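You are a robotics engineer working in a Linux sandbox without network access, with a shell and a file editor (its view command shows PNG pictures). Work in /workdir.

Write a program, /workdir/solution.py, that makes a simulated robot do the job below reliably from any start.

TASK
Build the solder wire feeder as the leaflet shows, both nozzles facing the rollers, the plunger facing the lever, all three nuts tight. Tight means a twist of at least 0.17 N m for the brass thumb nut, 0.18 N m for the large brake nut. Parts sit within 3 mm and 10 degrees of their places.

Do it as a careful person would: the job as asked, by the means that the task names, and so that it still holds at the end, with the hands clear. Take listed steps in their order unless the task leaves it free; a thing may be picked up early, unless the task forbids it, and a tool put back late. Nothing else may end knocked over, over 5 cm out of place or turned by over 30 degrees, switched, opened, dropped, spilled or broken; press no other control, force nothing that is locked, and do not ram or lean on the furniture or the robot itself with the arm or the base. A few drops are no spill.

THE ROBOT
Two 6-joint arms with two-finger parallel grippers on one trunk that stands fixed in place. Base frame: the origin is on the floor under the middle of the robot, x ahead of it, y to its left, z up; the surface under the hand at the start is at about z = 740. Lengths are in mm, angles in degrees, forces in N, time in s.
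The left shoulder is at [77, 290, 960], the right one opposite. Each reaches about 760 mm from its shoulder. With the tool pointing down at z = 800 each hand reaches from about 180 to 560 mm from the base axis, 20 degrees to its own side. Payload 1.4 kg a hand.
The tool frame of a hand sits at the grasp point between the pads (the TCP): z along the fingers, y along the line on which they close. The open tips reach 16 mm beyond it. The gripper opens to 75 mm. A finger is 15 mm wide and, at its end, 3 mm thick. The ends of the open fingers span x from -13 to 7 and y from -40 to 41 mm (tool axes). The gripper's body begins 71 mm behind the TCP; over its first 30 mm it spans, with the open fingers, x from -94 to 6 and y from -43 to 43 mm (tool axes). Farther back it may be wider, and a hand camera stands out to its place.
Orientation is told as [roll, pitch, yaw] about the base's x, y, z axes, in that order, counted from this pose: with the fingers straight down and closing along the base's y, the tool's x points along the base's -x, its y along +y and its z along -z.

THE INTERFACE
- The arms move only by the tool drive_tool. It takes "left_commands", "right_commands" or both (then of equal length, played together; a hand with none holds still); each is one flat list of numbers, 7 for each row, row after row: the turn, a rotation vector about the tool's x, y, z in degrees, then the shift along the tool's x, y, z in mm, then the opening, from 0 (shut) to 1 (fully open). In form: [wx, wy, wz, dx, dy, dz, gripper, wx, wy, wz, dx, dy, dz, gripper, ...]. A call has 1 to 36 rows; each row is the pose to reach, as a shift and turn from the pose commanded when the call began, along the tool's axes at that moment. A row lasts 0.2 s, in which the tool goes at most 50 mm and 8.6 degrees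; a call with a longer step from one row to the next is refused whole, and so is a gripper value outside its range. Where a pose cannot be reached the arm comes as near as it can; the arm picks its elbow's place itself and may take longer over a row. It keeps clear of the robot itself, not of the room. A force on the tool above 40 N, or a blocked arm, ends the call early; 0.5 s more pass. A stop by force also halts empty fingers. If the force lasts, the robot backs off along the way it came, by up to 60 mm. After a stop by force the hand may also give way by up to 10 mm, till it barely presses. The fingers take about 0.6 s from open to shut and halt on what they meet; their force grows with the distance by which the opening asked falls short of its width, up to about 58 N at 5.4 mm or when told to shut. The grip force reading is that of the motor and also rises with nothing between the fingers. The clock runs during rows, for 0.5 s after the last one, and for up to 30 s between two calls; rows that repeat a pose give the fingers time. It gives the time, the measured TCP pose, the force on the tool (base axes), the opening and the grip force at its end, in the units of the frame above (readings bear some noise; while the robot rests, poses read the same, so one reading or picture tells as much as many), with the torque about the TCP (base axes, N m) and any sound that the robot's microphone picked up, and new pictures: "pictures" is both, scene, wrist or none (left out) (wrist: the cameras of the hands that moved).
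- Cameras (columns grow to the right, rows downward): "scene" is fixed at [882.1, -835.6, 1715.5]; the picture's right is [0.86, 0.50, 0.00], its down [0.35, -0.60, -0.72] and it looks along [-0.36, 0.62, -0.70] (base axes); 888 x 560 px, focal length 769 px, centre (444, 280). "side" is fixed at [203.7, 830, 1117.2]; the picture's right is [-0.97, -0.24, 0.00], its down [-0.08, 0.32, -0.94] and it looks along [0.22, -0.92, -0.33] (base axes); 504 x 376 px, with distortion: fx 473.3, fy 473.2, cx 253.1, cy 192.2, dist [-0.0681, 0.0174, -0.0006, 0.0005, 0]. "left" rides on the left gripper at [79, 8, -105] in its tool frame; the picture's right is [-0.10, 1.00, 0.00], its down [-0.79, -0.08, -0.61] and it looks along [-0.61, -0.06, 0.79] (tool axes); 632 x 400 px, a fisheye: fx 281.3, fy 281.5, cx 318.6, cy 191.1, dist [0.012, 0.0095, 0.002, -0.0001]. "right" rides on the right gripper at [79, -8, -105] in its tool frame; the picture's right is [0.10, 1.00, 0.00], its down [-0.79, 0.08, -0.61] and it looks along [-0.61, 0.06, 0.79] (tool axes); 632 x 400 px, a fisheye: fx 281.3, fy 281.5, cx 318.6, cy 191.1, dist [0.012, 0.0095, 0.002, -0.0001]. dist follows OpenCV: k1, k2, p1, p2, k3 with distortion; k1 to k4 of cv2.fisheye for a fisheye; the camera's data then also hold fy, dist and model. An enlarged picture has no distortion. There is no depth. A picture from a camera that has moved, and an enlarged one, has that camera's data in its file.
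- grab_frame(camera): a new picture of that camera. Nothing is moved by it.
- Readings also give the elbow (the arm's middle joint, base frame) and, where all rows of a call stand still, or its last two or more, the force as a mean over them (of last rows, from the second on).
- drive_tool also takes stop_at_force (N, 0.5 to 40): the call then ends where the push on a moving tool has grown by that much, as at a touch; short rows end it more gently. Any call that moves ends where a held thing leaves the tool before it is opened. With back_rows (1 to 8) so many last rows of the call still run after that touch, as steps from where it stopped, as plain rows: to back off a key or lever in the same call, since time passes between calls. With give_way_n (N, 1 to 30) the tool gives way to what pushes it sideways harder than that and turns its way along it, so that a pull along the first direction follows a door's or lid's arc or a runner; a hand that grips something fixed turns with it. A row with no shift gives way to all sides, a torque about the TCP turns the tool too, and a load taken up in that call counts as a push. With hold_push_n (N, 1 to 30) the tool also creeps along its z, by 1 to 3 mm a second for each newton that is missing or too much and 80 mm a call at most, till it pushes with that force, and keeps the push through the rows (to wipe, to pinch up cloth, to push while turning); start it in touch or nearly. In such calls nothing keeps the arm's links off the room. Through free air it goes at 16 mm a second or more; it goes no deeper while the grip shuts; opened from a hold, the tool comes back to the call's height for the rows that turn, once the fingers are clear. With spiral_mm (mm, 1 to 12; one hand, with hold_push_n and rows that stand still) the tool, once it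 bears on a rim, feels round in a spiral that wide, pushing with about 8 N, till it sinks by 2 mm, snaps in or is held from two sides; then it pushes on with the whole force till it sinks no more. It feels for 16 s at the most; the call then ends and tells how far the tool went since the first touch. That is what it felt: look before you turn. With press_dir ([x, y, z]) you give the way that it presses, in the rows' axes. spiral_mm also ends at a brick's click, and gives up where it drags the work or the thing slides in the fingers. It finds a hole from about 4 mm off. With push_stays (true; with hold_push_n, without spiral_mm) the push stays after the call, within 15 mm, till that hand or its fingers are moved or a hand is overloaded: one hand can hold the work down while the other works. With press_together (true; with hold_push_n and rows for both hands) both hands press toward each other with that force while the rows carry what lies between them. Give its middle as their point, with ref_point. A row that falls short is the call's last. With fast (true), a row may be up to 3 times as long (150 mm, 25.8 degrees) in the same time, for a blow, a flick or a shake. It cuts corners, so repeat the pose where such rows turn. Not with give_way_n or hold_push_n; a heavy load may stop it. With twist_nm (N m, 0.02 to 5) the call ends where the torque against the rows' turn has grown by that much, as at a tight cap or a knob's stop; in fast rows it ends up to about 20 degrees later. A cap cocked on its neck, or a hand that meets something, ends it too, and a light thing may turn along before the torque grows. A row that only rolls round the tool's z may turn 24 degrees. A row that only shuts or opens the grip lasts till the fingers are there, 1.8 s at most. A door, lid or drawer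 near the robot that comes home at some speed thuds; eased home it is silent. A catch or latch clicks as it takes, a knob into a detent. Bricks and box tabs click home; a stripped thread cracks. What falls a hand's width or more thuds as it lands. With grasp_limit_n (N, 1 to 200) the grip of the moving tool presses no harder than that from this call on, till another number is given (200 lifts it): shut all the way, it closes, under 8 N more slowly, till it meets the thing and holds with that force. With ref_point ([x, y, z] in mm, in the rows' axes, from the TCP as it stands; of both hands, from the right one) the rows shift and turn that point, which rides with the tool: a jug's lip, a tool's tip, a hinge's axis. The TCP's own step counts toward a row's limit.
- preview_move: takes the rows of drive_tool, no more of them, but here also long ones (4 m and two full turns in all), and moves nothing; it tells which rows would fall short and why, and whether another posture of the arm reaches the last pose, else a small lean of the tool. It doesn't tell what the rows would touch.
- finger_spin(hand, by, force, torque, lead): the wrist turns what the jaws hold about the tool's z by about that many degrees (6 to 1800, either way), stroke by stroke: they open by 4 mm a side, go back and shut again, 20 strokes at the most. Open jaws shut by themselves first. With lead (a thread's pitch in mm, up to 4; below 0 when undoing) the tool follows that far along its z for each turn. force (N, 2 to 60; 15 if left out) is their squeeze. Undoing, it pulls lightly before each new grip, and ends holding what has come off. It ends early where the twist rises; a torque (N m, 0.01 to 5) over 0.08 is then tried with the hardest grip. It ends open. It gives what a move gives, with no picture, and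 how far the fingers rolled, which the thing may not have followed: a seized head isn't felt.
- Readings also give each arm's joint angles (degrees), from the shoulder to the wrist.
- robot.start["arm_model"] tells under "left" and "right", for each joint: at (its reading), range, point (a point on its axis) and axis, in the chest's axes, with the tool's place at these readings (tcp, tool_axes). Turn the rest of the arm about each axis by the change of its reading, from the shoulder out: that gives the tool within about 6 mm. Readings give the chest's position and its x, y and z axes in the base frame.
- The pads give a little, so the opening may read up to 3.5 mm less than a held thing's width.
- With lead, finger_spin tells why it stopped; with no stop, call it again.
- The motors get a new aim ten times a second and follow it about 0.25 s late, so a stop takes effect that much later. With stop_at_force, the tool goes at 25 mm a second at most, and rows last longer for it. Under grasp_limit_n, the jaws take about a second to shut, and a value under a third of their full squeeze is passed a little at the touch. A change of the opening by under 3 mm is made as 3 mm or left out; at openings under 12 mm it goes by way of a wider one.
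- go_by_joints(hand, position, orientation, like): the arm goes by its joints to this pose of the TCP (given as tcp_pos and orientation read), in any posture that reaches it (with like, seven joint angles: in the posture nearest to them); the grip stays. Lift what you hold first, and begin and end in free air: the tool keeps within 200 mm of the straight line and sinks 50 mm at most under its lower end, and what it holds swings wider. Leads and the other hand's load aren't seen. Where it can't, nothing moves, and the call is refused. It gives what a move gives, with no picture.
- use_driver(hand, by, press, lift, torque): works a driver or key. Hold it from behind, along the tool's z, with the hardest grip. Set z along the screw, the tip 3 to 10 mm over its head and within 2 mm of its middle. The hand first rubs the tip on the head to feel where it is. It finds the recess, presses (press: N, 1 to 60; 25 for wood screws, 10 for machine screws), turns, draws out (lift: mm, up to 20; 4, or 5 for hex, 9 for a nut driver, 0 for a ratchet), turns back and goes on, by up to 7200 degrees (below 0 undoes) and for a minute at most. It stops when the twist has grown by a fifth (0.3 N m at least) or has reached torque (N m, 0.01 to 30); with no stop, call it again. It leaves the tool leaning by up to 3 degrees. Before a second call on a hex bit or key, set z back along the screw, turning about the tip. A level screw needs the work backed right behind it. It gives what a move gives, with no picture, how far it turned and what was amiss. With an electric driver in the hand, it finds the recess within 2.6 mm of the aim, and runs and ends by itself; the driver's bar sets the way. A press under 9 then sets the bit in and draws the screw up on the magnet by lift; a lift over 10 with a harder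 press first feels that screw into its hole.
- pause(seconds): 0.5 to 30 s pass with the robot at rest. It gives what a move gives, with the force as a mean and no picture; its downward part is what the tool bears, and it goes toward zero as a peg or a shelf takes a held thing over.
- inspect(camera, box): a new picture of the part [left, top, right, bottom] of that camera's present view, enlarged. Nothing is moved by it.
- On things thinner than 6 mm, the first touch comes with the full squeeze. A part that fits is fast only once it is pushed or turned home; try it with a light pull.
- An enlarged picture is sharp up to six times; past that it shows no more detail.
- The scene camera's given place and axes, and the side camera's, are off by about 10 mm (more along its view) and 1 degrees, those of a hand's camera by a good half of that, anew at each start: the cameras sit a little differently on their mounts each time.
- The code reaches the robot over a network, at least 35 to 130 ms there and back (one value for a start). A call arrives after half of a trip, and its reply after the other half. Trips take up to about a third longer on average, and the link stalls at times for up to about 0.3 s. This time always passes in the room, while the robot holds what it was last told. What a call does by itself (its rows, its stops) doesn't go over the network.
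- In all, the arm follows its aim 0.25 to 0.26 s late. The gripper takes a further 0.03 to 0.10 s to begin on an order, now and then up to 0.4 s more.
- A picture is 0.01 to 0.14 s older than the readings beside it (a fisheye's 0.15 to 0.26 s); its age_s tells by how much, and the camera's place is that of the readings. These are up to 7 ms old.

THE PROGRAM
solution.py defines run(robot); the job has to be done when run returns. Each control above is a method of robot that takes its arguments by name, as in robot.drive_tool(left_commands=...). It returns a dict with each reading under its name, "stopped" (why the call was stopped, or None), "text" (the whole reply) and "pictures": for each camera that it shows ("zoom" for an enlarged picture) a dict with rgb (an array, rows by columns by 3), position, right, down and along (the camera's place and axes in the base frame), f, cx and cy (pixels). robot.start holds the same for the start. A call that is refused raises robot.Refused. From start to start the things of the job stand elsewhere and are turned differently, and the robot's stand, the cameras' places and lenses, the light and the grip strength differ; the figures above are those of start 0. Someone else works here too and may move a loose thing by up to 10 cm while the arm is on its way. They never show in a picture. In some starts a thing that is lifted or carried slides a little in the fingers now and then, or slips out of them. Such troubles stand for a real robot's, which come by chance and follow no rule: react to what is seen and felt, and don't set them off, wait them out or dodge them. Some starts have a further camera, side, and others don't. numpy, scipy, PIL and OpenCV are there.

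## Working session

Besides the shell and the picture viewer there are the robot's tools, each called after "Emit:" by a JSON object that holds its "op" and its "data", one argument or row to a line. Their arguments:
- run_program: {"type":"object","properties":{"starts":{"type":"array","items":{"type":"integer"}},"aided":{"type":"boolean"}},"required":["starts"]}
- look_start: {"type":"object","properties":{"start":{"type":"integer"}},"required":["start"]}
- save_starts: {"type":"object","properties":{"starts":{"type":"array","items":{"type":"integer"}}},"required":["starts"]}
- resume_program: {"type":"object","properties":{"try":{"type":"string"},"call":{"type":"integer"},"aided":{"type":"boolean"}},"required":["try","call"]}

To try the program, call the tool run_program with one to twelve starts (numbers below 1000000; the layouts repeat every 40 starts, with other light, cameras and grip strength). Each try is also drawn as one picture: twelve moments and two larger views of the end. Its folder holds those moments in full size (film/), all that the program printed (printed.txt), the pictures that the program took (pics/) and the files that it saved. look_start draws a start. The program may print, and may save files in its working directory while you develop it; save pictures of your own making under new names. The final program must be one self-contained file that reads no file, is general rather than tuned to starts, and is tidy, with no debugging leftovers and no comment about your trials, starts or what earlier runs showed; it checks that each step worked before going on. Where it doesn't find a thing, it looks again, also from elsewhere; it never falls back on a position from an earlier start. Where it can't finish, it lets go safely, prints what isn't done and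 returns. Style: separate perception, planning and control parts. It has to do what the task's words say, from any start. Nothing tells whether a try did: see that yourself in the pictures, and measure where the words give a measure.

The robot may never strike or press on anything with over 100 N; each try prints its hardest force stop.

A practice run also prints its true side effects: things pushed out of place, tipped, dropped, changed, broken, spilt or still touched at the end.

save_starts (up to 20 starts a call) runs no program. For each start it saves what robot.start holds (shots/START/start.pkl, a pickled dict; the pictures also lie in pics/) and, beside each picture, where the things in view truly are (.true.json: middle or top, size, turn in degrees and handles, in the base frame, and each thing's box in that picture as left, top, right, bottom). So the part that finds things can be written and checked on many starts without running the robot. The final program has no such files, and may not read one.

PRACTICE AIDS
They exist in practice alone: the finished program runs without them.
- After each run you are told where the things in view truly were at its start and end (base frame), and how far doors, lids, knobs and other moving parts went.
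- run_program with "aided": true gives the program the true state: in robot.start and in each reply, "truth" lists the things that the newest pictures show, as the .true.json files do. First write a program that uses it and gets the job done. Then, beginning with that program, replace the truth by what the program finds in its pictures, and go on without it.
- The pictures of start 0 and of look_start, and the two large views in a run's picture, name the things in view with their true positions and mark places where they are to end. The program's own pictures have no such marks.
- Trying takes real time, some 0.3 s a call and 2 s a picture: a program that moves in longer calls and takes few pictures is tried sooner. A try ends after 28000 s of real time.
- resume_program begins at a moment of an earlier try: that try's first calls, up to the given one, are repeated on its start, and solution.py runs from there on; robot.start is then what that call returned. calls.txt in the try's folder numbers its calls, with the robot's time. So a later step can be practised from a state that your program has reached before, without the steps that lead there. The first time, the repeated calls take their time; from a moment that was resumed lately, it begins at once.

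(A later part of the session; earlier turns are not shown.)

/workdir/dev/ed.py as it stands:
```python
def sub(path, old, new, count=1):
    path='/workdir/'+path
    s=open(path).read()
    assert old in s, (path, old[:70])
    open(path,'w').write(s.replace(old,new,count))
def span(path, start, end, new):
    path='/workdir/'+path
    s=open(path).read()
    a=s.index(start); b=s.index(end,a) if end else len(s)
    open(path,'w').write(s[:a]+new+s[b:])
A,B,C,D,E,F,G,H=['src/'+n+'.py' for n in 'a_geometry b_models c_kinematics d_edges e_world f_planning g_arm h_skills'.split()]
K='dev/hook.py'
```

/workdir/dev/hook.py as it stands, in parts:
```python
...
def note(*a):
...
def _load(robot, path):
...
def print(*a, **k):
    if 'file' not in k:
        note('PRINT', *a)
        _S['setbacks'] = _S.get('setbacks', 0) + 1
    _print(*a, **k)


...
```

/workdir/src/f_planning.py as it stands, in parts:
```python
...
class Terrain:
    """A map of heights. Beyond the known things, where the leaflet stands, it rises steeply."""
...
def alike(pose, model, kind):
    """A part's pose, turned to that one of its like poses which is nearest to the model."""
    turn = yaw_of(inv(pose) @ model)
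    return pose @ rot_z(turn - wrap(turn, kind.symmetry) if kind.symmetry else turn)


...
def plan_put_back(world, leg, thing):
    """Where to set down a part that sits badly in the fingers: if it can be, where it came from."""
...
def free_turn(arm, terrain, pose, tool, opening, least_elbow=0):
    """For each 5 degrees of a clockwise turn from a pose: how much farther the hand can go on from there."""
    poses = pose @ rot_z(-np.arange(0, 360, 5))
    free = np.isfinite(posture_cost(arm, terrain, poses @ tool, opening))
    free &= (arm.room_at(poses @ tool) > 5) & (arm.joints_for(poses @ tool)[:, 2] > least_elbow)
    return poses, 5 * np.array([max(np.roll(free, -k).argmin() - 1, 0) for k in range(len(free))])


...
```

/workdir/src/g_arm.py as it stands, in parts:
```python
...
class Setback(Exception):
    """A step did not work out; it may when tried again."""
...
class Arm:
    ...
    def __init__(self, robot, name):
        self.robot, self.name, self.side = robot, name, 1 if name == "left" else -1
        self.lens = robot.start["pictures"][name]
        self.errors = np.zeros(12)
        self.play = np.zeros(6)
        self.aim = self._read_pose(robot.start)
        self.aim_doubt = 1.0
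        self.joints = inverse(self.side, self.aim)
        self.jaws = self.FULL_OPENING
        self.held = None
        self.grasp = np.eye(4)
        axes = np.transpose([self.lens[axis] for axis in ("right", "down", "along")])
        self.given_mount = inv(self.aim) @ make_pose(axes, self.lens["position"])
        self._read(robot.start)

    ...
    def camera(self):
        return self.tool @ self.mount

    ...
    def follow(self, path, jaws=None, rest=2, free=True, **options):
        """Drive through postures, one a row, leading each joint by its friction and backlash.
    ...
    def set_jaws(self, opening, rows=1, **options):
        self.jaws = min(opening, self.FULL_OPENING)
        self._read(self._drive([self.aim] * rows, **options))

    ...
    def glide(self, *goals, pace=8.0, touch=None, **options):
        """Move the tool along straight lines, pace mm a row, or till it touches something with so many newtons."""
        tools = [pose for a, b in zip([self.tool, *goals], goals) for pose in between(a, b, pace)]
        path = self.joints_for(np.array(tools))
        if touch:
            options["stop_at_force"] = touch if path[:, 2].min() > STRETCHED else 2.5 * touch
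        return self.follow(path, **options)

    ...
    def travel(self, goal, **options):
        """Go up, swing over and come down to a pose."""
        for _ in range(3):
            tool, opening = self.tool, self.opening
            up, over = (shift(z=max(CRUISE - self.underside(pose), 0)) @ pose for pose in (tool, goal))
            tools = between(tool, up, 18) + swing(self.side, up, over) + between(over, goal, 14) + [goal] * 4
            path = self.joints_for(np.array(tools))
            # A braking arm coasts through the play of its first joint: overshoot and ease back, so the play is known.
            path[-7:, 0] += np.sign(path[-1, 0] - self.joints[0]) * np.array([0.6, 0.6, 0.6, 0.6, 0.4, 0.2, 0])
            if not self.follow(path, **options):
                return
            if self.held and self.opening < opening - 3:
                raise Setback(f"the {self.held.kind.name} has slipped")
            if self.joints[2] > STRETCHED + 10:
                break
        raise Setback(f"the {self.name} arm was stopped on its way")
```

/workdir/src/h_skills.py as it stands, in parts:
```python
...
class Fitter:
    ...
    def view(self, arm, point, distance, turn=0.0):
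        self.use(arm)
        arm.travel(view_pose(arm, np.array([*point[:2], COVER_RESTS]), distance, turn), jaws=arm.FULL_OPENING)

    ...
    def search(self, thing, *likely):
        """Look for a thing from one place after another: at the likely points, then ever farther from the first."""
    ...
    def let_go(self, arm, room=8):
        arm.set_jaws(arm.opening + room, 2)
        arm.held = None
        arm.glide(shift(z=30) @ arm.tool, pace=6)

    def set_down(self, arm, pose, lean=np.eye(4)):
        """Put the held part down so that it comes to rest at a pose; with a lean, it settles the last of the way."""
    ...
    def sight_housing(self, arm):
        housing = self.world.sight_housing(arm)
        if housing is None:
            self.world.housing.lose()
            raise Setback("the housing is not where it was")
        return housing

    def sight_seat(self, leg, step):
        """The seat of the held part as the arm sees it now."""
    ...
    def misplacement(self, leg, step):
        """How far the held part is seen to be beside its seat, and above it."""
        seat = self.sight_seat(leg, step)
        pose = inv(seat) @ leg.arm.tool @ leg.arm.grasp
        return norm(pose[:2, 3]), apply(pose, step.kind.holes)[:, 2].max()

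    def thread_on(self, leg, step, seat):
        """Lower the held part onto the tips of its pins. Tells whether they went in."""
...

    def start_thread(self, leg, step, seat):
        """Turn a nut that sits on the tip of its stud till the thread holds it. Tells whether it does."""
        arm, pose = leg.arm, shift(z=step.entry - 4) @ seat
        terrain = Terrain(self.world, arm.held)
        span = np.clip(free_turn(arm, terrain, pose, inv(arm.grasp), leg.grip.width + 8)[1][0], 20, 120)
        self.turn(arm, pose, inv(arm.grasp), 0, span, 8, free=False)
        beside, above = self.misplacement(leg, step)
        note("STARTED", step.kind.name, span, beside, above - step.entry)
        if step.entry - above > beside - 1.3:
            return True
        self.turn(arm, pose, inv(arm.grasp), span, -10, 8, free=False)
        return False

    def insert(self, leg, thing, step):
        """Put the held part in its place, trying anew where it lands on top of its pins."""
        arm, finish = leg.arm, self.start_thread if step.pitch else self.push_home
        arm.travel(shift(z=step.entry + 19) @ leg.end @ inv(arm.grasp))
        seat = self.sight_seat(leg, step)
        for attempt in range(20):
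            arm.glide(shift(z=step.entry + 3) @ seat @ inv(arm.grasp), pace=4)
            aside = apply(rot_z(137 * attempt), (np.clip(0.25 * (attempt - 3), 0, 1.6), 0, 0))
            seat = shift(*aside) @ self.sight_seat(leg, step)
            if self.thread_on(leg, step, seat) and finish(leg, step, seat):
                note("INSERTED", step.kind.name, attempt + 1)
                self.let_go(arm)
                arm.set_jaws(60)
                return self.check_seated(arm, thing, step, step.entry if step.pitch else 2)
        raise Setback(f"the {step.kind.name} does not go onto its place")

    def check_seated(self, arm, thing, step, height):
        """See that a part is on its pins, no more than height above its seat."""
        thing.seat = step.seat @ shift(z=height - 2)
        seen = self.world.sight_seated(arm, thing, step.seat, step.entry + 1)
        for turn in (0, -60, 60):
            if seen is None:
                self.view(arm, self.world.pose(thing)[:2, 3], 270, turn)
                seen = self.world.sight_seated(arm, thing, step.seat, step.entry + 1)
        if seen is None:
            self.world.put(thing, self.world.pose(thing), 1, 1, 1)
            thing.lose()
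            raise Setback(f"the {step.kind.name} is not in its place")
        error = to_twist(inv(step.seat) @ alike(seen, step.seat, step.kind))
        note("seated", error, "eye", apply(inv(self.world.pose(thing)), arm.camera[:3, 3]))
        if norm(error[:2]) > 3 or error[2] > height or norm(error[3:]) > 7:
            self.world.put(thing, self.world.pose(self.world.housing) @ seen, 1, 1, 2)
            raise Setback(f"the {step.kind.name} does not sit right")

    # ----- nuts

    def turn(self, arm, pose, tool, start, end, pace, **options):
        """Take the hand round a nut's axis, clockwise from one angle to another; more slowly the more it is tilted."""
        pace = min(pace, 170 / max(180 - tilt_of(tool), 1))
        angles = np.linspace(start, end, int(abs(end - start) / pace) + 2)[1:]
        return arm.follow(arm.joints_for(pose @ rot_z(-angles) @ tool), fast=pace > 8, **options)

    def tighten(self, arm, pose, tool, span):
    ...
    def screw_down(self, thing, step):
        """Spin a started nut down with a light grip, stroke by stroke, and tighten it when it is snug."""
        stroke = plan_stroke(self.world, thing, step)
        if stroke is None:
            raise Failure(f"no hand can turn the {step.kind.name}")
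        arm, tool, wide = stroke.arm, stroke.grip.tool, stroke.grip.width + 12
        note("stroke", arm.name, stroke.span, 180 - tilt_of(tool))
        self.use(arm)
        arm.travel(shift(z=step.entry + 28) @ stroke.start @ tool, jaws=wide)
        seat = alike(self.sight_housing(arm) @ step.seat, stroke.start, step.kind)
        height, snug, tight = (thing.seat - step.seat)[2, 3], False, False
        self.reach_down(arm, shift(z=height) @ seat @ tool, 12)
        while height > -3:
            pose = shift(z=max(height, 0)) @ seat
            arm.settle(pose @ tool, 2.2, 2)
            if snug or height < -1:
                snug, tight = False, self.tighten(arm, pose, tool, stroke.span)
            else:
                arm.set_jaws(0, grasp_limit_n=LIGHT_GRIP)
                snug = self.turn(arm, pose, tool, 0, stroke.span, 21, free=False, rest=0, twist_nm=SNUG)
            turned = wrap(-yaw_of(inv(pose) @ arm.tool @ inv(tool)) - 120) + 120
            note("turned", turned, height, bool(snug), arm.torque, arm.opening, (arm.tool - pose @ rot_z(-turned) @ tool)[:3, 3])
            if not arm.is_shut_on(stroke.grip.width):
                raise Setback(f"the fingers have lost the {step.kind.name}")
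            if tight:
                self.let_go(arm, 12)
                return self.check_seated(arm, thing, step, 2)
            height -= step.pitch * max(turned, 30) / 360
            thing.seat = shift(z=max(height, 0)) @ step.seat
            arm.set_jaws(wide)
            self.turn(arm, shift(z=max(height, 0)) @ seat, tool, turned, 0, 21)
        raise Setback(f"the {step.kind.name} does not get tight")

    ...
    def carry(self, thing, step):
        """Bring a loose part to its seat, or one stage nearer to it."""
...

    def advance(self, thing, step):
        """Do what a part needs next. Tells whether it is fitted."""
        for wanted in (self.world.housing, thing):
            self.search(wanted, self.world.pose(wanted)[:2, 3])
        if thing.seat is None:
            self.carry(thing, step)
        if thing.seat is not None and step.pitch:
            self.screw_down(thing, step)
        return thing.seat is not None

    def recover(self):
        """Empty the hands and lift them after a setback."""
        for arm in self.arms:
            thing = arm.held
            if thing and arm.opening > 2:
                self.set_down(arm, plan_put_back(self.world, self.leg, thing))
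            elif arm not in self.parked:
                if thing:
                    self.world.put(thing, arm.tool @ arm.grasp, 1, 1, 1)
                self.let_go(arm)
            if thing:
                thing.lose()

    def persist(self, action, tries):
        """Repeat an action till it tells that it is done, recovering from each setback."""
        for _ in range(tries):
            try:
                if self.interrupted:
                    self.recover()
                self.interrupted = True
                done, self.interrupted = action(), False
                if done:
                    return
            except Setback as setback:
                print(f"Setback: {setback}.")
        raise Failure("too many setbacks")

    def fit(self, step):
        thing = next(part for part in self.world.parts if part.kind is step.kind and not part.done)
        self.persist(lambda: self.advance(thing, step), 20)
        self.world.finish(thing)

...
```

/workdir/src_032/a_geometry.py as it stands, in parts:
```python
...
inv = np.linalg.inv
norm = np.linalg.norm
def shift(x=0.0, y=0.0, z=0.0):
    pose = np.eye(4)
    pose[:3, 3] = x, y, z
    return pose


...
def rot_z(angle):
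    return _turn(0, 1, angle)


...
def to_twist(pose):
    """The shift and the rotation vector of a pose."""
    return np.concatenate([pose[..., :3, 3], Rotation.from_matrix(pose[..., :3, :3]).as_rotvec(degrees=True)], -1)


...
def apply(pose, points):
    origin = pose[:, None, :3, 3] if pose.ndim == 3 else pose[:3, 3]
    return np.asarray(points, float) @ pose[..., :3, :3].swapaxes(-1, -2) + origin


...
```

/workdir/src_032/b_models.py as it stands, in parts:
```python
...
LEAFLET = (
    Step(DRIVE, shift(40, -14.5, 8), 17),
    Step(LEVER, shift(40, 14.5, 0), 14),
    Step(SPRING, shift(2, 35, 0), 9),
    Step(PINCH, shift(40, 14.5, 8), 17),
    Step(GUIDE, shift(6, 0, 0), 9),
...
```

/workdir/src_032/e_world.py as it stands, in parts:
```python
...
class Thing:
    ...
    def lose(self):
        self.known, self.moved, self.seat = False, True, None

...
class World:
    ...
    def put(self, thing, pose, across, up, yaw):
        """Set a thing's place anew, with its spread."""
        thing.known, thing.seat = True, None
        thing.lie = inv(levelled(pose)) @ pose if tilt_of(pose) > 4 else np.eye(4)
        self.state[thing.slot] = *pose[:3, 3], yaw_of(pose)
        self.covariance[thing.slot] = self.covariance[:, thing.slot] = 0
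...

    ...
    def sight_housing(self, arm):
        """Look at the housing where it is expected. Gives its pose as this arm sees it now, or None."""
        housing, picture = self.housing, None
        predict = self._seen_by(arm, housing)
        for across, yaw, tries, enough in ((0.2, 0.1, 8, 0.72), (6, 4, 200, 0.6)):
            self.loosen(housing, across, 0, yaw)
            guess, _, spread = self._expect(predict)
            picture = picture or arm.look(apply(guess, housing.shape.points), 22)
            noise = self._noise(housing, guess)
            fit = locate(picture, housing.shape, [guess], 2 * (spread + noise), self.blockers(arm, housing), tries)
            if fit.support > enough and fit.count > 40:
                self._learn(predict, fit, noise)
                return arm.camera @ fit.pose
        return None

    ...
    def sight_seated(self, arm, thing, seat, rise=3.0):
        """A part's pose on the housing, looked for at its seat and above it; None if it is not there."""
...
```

```bash
cd /workdir/dev; cat > e33.py <<'E'
from ed import *
span(H,'    def start_thread(','    # ----- nuts','''    def start_thread(self, leg, step, seat):
        """Turn a nut that sits on the tip of its stud till the thread holds it. Tells whether it does."""
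        arm, pose = leg.arm, shift(z=step.entry - 4) @ seat
        terrain = Terrain(self.world, arm.held)
        span = np.clip(free_turn(arm, terrain, pose, inv(arm.grasp), leg.grip.width + 8)[1][0], 20, 120)
        arm.held.seat = shift(z=step.entry - 2) @ step.seat
        self.turn(arm, pose, inv(arm.grasp), 0, span, 8, free=False)
        beside, above = self.misplacement(leg, step)
        note("STARTED", step.kind.name, span, beside, above - step.entry)
        if step.entry - above > beside - 1.3:
            return True
        self.turn(arm, pose, inv(arm.grasp), span, -10, 8, free=False)
        arm.held.seat = None
        return False

    def insert(self, leg, thing, step):
        """Put the held part in its place, trying anew where it lands on top of its pins."""
        arm, finish = leg.arm, self.start_thread if step.pitch else self.push_home
        arm.travel(shift(z=step.entry + 19) @ leg.end @ inv(arm.grasp))
        seat = self.sight_seat(leg, step)
        for attempt in range(20):
            arm.glide(shift(z=step.entry + 3) @ seat @ inv(arm.grasp), pace=4)
            aside = apply(rot_z(137 * attempt), (np.clip(0.25 * (attempt - 3), 0, 1.6), 0, 0))
            seat = shift(*aside) @ self.sight_seat(leg, step)
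            if self.thread_on(leg, step, seat) and finish(leg, step, seat):
                note("INSERTED", step.kind.name, attempt + 1)
                thing.seat = step.seat
                self.let_go(arm)
                arm.set_jaws(60)
                return self.check_seated(arm, thing, step)
        raise Setback(f"the {step.kind.name} does not go onto its place")

    def check_seated(self, arm, thing, step):
        """See that a part is on its seat, or a nut on its thread, and how high. In doubt, more views decide."""
        right, wrong = [], []
        for turn in (None, 0, -60, 60):
            if turn is not None:
                self.view(arm, self.world.pose(thing)[:2, 3], 270, turn)
            seen = self.world.sight_seated(arm, thing, step.seat, step.entry + 1)
            if seen is None:
                continue
            error = to_twist(inv(step.seat) @ alike(seen, step.seat, step.kind))
            note("seated", error, "eye", apply(inv(self.world.pose(thing)), arm.camera[:3, 3]))
            sits = norm(error[:2]) < 3 and error[2] < (step.entry if step.pitch else 2) and norm(error[3:]) < 7
            (right if sits else wrong).append(seen)
            if len(right) > len(wrong):
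                thing.seat = shift(z=error[2] * (error[2] > 2)) @ step.seat
                return
            if len(wrong) == 2:
                self.world.put(thing, self.world.pose(self.world.housing) @ seen, 1, 1, 2)
                raise Setback(f"the {step.kind.name} does not sit right")
        self.sight_housing(arm)
        if not right:
            self.world.put(thing, self.world.pose(thing), 1, 1, 1)
            thing.lose()
        raise Setback(f"the {step.kind.name} is not seen in its place")

''')
sub(H,'''        height, snug, tight = (thing.seat - step.seat)[2, 3], False, False
''','''        height, snug, tight = thing.height_over(step.seat), False, False
''')
span(H,'    def advance(','    def persist(','''    def advance(self, thing, step):
        """Do what a part needs next. Tells whether it is fitted."""
        for wanted in (self.world.housing, thing):
            self.search(wanted, self.world.pose(wanted)[:2, 3])
        if thing.seat is None:
            self.carry(thing, step)
        else:
            self.check_seated(self.leg.arm, thing, step)
        if thing.seat is not None and step.pitch:
            self.screw_down(thing, step)
        return thing.seat is not None and thing.height_over(step.seat) < 1

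    def recover(self):
        """Empty the hands and lift them after a setback. A part that its thread or anything else holds stays there."""
        for arm in self.arms:
            thing = arm.held
            loose = thing and thing.seat is None
            if loose and arm.opening > 2 and self.breaks < 3:
                self.set_down(arm, plan_put_back(self.world, self.leg, thing))
            elif arm not in self.parked:
                if loose:
                    self.world.put(thing, arm.tool @ arm.grasp, 1, 1, 1)
                self.let_go(arm)
            if loose:
                thing.lose()

''')
sub(H,'''                if self.interrupted:
                    self.recover()
                self.interrupted = True
                done, self.interrupted = action(), False
                if done:
                    return
            except Setback as setback:
''','''                if self.breaks:
                    self.recover()
                self.breaks = 1
                done, self.breaks = action(), 0
                if done:
                    return
            except Setback as setback:
''')
E
grep -n "interrupted" ../src/*; grep -n "def plan_put_back" -A22 ../src/f_planning.py;  grep -n "class Terrain" -A50 ../src/f_planning.py
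```

```text
../src/h_skills.py:20:        self.interrupted = False    # the latest action broke off, so a hand may be down among the things or shut
../src/h_skills.py:368:                if self.interrupted:
../src/h_skills.py:370:                self.interrupted = True
../src/h_skills.py:371:                done, self.interrupted = action(), False
251:def plan_put_back(world, leg, thing):
252-    """Where to set down a part that sits badly in the fingers: if it can be, where it came from."""
253-    terrain = Terrain(world, thing)
254-    places = np.vstack([leg.start[None], resting_places(world, terrain, thing.kind, tilt_of(leg.start) > FALLEN)])
255-    poses = (places[:, None] @ likenesses(thing.kind)).reshape(-1, 4, 4)
256-    cost = posture_cost(leg.arm, terrain, poses @ inv(leg.arm.grasp), leg.grip.width + 7)
257-    return poses[(cost + norm((poses - leg.start)[:, :3, 3], axis=1) / 300).argmin()]
258-
259-
260-@dataclass(eq=False)
261-class Pull:
262-    """A stroke of the shut fingers, from the tool pose start to end, that leaves a part at outcome."""
263-    arm: "Arm"
264-    start: np.ndarray
265-    end: np.ndarray
266-    outcome: np.ndarray
267-    cost: float
268-
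269-
270-def hook_poses(arm, edge, way):
271-    """Tool poses at which the shut fingers, going one way, just touch the cover's top edge."""
272-    tools = np.array([pointing(bearing(arm.side, edge), lean) @ rot_z(spin)
273-                      for lean in (20, 28, 35, 41, 46, 50, 54) for spin in (-105, -80, -45, 0, 45, 80, 105)])
42:class Terrain:
43-    """A map of heights. Beyond the known things, where the leaflet stands, it rises steeply."""
44-
45-    CORNER = np.array([0, -800])
46-
47-    def __init__(self, world, without=None):
48-        patches = [(BEAM.points[:, 2].max() + 6, BEAM.points)]
49-        if world.cover_rests is not None:
50-            patches += [(COVER_RESTS + bar.points[:, 2].max(), apply(world.cover_rests, bar.points))
51-                        for bar in RESTS.solids]
52-        for thing in world.standing():
53-            solids = [apply(world.pose(thing), solid.points) for solid in thing.shape.solids]
54-            patches += [(TABLE if thing is without else points[:, 2].max(), points) for points in solids]
55-        beyond = np.ones((1600, 1000), np.uint8)
56-        self._fill(beyond, np.vstack([block((0, 400), (-800, 800), (0, 1))] + [points for _, points in patches]), 0)
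57-        heights = TABLE + 2 * np.maximum(cv2.distanceTransform(beyond, cv2.DIST_L2, 5) - 22, 0)
58-        floors = [apply(world.pose(tray), block((-113, 113), (-88, 88), (0, 1))) for tray in world.trays if tray.known]
59-        for top, points in sorted(patches, key=lambda patch: patch[0]):
60-            while floors and top > TABLE + TRAY.top + 1.5:
61-                self._fill(heights, floors.pop(), TRAY_FLOOR)
62-            self._fill(heights, points, top)
63-        self.tight, self.roomy = (cv2.dilate(heights, cv2.getStructuringElement(cv2.MORPH_ELLIPSE, (size, size)))
64-                                  for size in (3, 13))
65-
66-    def _cells(self, points):
67-        return np.clip(np.rint(points[..., :2] - self.CORNER), 0, (999, 1599)).astype(np.int32)
68-
69-    def _fill(self, layer, points, value):
70-        cv2.fillConvexPoly(layer, cv2.convexHull(self._cells(points)), float(value))
71-
72-    def headroom(self, layer, points):
73-        cells = self._cells(points)
74-        return (points[..., 2] - layer[cells[..., 1], cells[..., 0]]).min(-1)
75-
76-    def raised(self, shape, pose):
77-        """A pose, lifted out of the floor where it was seen too low."""
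78-        cells = self._cells(apply(pose, shape.points))
79-        return shift(z=max(self.tight[cells[:, 1], cells[:, 0]].min() - shape.lowest(pose), 0)) @ pose
80-
81-    def hand_cost(self, tools, opening):
82-        """Nothing for a hand well clear of all, a little for a tight spot, infinite for a collision."""
83-        ends, rest = hand_points(opening)
84-        costs = [np.zeros(0)]
85-        for first in range(0, len(tools), 1000):
86-            low, high, sight = (apply(tools[first:first + 1000], points) for points in (ends, rest, SIGHT_LINE))
87-            free = (self.headroom(self.tight, low) > 0.4) & (self.headroom(self.roomy, high) > 4)
88-            tight = np.clip(0.1 * (1 - self.headroom(self.roomy, low)), 0, 0.5)
89-            blind = np.clip(-0.04 * self.headroom(self.tight, sight), 0, 0.8)
90-            blind += np.clip(-0.1 * self.headroom(self.roomy, sight[:, :8]), 0, 2.5)
91-            costs.append(np.where(free, tight + blind, np.inf))
92-        return np.concatenate(costs)
```

```bash
cd /workdir/dev; cat > e33.py <<'E'
from ed import *
sub(H,'''        self.turn(arm, pose, inv(arm.grasp), 0, span, 8, free=False)
''','''        arm.held.seat = step.seat
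        self.turn(arm, pose, inv(arm.grasp), 0, span, 8, free=False)
''')
sub(H,'''        self.turn(arm, pose, inv(arm.grasp), span, -10, 8, free=False)
''','''        self.turn(arm, pose, inv(arm.grasp), span, -10, 8, free=False)
        arm.held.seat = None
''')
sub(H,'''                self.let_go(arm)
                arm.set_jaws(60)
                return self.check_seated(arm, thing, step, step.entry if step.pitch else 2)
''','''                thing.seat = step.seat
                self.let_go(arm)
                arm.set_jaws(60)
                return self.check_seated(arm, thing, step)
''')
span(H,'    def check_seated(','    # ----- nuts','''    def check_seated(self, arm, thing, step):
        """See that a part is on its seat, or how high a nut is on its thread. In doubt, more views decide."""
        right, wrong = [], []
        for turn in (None, 0, -60, 60):
            if turn is not None:
                self.view(arm, self.world.pose(thing)[:2, 3], 270, turn)
            seen = self.world.sight_seated(arm, thing, step.seat, step.entry + 1)
            if seen is None:
                continue
            error = to_twist(inv(step.seat) @ alike(seen, step.seat, step.kind))
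            note("seated", error, "eye", apply(inv(self.world.pose(thing)), arm.camera[:3, 3]))
            sits = norm(error[:2]) < 3 and error[2] < (step.entry if step.pitch else 2) and norm(error[3:]) < 7
            (right if sits else wrong).append(seen)
            if len(right) > len(wrong):
                thing.seat = shift(z=error[2] if error[2] > 2 else 0) @ step.seat
                return
            if len(wrong) == 2:
                break
        if len(wrong) > len(right):
            self.world.put(thing, self.world.pose(self.world.housing) @ wrong[-1], 1, 1, 2)
        elif not right:
            self.sight_housing(arm)
            self.world.put(thing, self.world.pose(thing), 1, 1, 1)
            thing.lose()
        raise Setback(f"the {step.kind.name} is not seen to sit right")

''')
sub(H,'''                return self.check_seated(arm, thing, step, 2)
''','''                return self.check_seated(arm, thing, step)
''')
span(H,'    def advance(','    def persist(','''    def advance(self, thing, step):
        """Do what a part needs next. Tells whether it is fitted."""
        for wanted in (self.world.housing, thing):
            self.search(wanted, self.world.pose(wanted)[:2, 3])
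        if thing.seat is None:
            self.carry(thing, step)
        else:
            self.check_seated(self.leg.arm, thing, step)
        if thing.seat is not None and step.pitch:
            self.screw_down(thing, step)
        return thing.seat is not None and np.allclose(thing.seat, step.seat)

    def recover(self):
        """Empty the hands and lift them after a setback. A part that is on its thread or caught stays where it is."""
        for arm in self.arms:
            thing = arm.held
            loose = thing and thing.seat is None
            if loose and arm.opening > 2 and arm.stops < 2:
                self.set_down(arm, plan_put_back(self.world, self.leg, thing))
            elif arm not in self.parked:
                if loose:
                    self.world.put(thing, arm.tool @ arm.grasp, 1, 1, 1)
                self.let_go(arm)
            if loose:
                thing.lose()

''')
sub(G,'''        self.grasp = np.eye(4)
''','''        self.grasp = np.eye(4)
        self.stops = 0      # how many travels in a row were stopped
''')
sub(G,'''            if not self.follow(path, **options):
                return
''','''            if not self.follow(path, **options):
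                self.stops = 0
                return
''')
sub(G,'''                break
        raise Setback(f"the {self.name} arm was''','''                break
        self.stops += 1
        raise Setback(f"the {self.name} arm was''')
sub(E,'''        for across, yaw, tries, enough in ((0.2, 0.1, 8, 0.72), (6, 4, 200, 0.6)):''','''        for across, yaw, tries, support, count in ((0.2, 0.1, 8, 0.72, 25), (6, 4, 200, 0.6, 40)):''')
sub(E,'''            if fit.support > enough and fit.count > 40:''','''            if fit.support > support and fit.count > count:''')
E
PYTHONPATH=. python3 e33.py; cd ..; dev/build.sh; cat dev/x5.py; cat dev/build.sh; ls runs/032_start275/*.pkl
```

```text
built 2149 lines
def experiment(robot):
    f = _load(robot, '/workdir/runs/027_start230/ck293.pkl')
    f.fit(LEAFLET[9])
    f.persist(f.withdraw, 4)
#!/bin/bash
# build.sh [final | experiment.py]
cd /workdir
python3 - "$@" <<'PY'
import sys,glob,re
s='\n\n'.join(open(f).read() for f in sorted(glob.glob('src/*.py')))
if sys.argv[1:]==['final']: s=re.sub(r'(?m)^ *note\(.*\n','',s)
else: s+=open('dev/hook.py').read()+''.join('\n\n'+open(f).read() for f in sys.argv[1:])
open('solution.py','w').write(s); G={'__name__':'__main__'}; code=compile(s,'solution.py','exec'); exec(code,G); print('built',len(s.split('\n')),'lines')
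import dis,builtins,ast,types
def walk(c):
    for i in dis.get_instructions(c):
        if i.opname=='LOAD_GLOBAL' and i.argval not in G and not hasattr(builtins,i.argval) and i.argval!='experiment': print('UNDEFINED',i.argval,c.co_name)
    for k in c.co_consts:
        if isinstance(k,types.CodeType): walk(k)
walk(code)
t=ast.parse(s); have={n.attr for n in ast.walk(t) if isinstance(n,ast.Attribute) and isinstance(n.ctx,ast.Store)}
for v in G.values():
    if isinstance(v,type): have|=set(dir(v))|set(getattr(v,'__annotations__',()))
for n in ast.walk(t):
    if isinstance(n,ast.Attribute) and ast.unparse(n.value).split('.')[-1] in ('self','arm','world','thing','part','leg','step','kind','fitter','stroke','grip','terrain') and n.attr not in have: print('NO ATTR',ast.unparse(n),n.lineno)
PY
runs/032_start275/ck112.pkl
runs/032_start275/ck140.pkl
runs/032_start275/ck168.pkl
runs/032_start275/ck195.pkl
runs/032_start275/ck238.pkl
runs/032_start275/ck266.pkl
runs/032_start275/ck299.pkl
runs/032_start275/ck332.pkl
runs/032_start275/ck429.pkl
runs/032_start275/ck55.pkl
runs/032_start275/ck84.pkl
runs/032_start275/fits.pkl
```

```bash
cd /workdir; cat > dev/x5.py <<'E'
def experiment(robot):
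    f = _load(robot, '/workdir/runs/032_start275/ck429.pkl')
    old, state = f.misplacement, dict(n=0, s=0)
    def mis(leg, step):
        if leg.arm.held.seat is not None and state['n'] == 0:
            state['n'] = 1
            f.world.housing.lose()
            raise Setback('forced')
        return old(leg, step)
    f.misplacement = mis
    seated = f.world.sight_seated
    def sight_seated(*a):
        state['s'] += 1
        seen = seated(*a)
        return shift(z=3.2) @ seen if state['s'] in (1, 4) and seen is not None else seen
    f.world.sight_seated = sight_seated
    f.fit(LEAFLET[10])
    f.persist(f.withdraw, 4)
E
dev/build.sh dev/x5.py
```

```text
built 2169 lines
```

Emit:
{"op": "resume_program", "data": {
  "try": "032_start275",
  "call": 429
}}

```text
start 275: the program ran to its end; ended at 1077 s after 127 calls; force stops 0; side effects: none; picture: runs/033_start275/film.png
truly, at the start (base frame, mm): feeder housing middle [429.0, -128.0, 787.0], turned 26.0 degrees; drive roller middle [477.0, -305.0, 751.0], turned -101.0 degrees; pinch lever middle [583.0, -362.0, 756.0], turned -101.0 degrees; pinch roller middle [465.0, -364.0, 751.0], turned -101.0 degrees; spring block middle [559.0, -474.0, 754.0], turned -101.0 degrees; wire guide middle [537.0, -322.0, 755.0], turned -11.0 degrees; wire guide middle [524.0, -391.0, 755.0], turned -11.0 degrees; spacer sleeve middle [453.0, -422.0, 757.0], turned -101.0 degrees; spacer sleeve middle [444.0, -467.0, 757.0], turned -101.0 degrees; amber roller cover middle [620.0, -154.0, 754.0], turned -95.0 degrees; brake disc middle [362.0, 179.0, 748.0], turned -79.0 degrees; small solder spool middle [448.0, 265.0, 760.0], turned -79.0 degrees; pressure collar middle [375.0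, 111.0, 749.0], turned -79.0 degrees; brass thumb nut middle [463.0, 183.0, 751.0], turned 101.0 degrees; brass thumb nut middle [474.0, 124.0, 751.0], turned 101.0 degrees; large brake nut middle [349.0, 248.0, 751.0], turned 101.0 degrees
truly, at the end (base frame, mm): feeder housing middle [428.0, -127.0, 787.0], turned 27.0 degrees; drive roller middle [471.0, -122.0, 789.0], turned -63.0 degrees; pinch lever middle [458.0, -97.0, 786.0], turned -153.0 degrees; pinch roller middle [458.0, -97.0, 789.0], turned 5.0 degrees; spring block middle [416.0, -97.0, 784.0], turned 27.0 degrees; wire guide middle [490.0, -96.0, 785.0], turned -153.0 degrees; wire guide middle [439.0, -122.0, 785.0], turned 27.0 degrees; spacer sleeve middle [515.0, -64.0, 787.0], turned -54.0 degrees; spacer sleeve middle [416.0, -154.0, 787.0], turned -64.0 degrees; amber roller cover middle [465.0, -108.0, 803.0], turned -153.0 degrees; brake disc middle [362.0, 179.0, 748.0], turned -79.0 degrees; small solder spool middle [448.0, 265.0, 760.0], turned -79.0 degrees; pressure collar middle [375.0, 111.0, 749.0], turned -79.0 degrees; brass thumb nut middle [515.0, -63.0, 813.0], turned 55.0 degrees; brass thumb nut middle [415.0, -154.0, 813.0], turned 36.0 degrees; large brake nut middle [349.0, 248.0, 751.0], turned 101.0 degrees
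Setback: forced.
```

```bash
cd /workdir; grep -v "stops so far\|turned\|fit#" runs/033_start275/log.txt | cut -c1-170; dev/build.sh
```

```text
[429 0s 724r] ===== step 10 brass nut checkpoint 429
[429 0s 724r] leg left w25 tilt30 tip[0. 0. 7.] final=True cost2.54 to[530. -68. 806.] q[ 15.  34. 117.   3.  88.  -2.]->[38. 63. 45. 45. 92.  5.]
[436 718s 743r] reached [-0.78  0.8  -0.39 -0.07  0.09 -0.01]
[437 718s 745r] seen [-0.6   0.35  0.38 -0.07  0.09 -0.01]
[438 720s 747r] closed [-0.6   0.35  0.38 -0.07  0.09 -0.01] 23.70 [-3.4  1.5  1.3]
[440 722s 751r] grasp [ 0.77 -0.03  1.03 -0.37  0.49  0.05]
[443 727s 763r] seat [ 0.63  1.16 30.43  0.09 -0.07  0.31] slide [-1.31  0.11 -0.55  0.28  0.46 -0.21]
[446 730s 771r] seat [-0.29  0.01  5.94  0.01  0.12  0.09] slide [-1.3   0.11 -0.56  0.27  0.47 -0.21]
[448 733s 779r] plunge [ 0.23  0.01 -0.84  0.01 -0.13  0.06] [ 2.6 -2.3  5.8]
[451 734s 786r] seat [ 1.94 -0.24 11.    0.02 -0.34  0.07] slide [-1.24  0.11 -0.61  0.25  0.38 -0.2 ]
[453 738s 792r] plunge [-1.14 -0.   -3.42  0.05  0.18  0.11] [0.1 0.6 5.3]
[455 738s 797r] seat [-0.37  0.02  6.03  0.05  0.08  0.12] slide [-1.28  0.1  -0.58  0.24  0.41 -0.19]
[455 738s 797r] CONTACT brass nut 0.38 -1.97
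[456 741s 803r] PRINT Setback: forced.
[463 758s 829r] found housing [ 441.45 -132.77  774.26] [-0. -0.  1.] 0.91 833 438
[469 776s 846r] seated [-0.46 -0.04  6.48  0.    0.15  0.  ] eye [-72.26 165.77 149.01]
[469 776s 846r] stroke right 130 30.00
[543 1053s 1468r]   TEXT drive_tool stopped in row 17 (right hand): the torque grew by the amount asked; the commanded pose is now the measured one
[547 1061s 1484r] tighten 9.00 [ 0.11 -0.15  0.22] [1.7 0.7 2.9] 23.50
[548 1062s 1490r] tighten 14.75 [ 0.04 -0.1   0.31] [5.  1.3 1.7] 23.20
[549 1064s 1495r] tighten 18.25 [ 0.06 -0.05  0.3 ] [-2.4  0.1 -1.6] 23.20
[550 1065s 1500r] tighten 22.00 [ 0.02 -0.08  0.4 ] [3.8 0.3 0.6] 23.20
[551 1066s 1505r] tighten 25.00 [-0.08  0.22  0.48] [6.2 1.3 1.9] 23.00
[555 1069s 1513r] seated [-0.38 -0.18  0.11  0.16  0.1   0.  ] eye [-93.44 -88.05  99.7 ]
[556 1076s 1520r] END
built 2149 lines
```

```bash
cd /workdir; python3 -c "
import glob
s={int(d.split('start')[1])%40 for r in ('029','032') for d in glob.glob(f'runs/{r}_*')}
print(sorted(s)); print([k+320 for k in range(40) if k not in s])"
```

```text
[0, 4, 5, 6, 7, 9, 11, 12, 21, 22, 23, 24, 25, 26, 27, 28, 32, 34, 35, 36, 37, 39]
[321, 322, 323, 328, 330, 333, 334, 335, 336, 337, 338, 339, 340, 349, 350, 351, 353, 358]
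```

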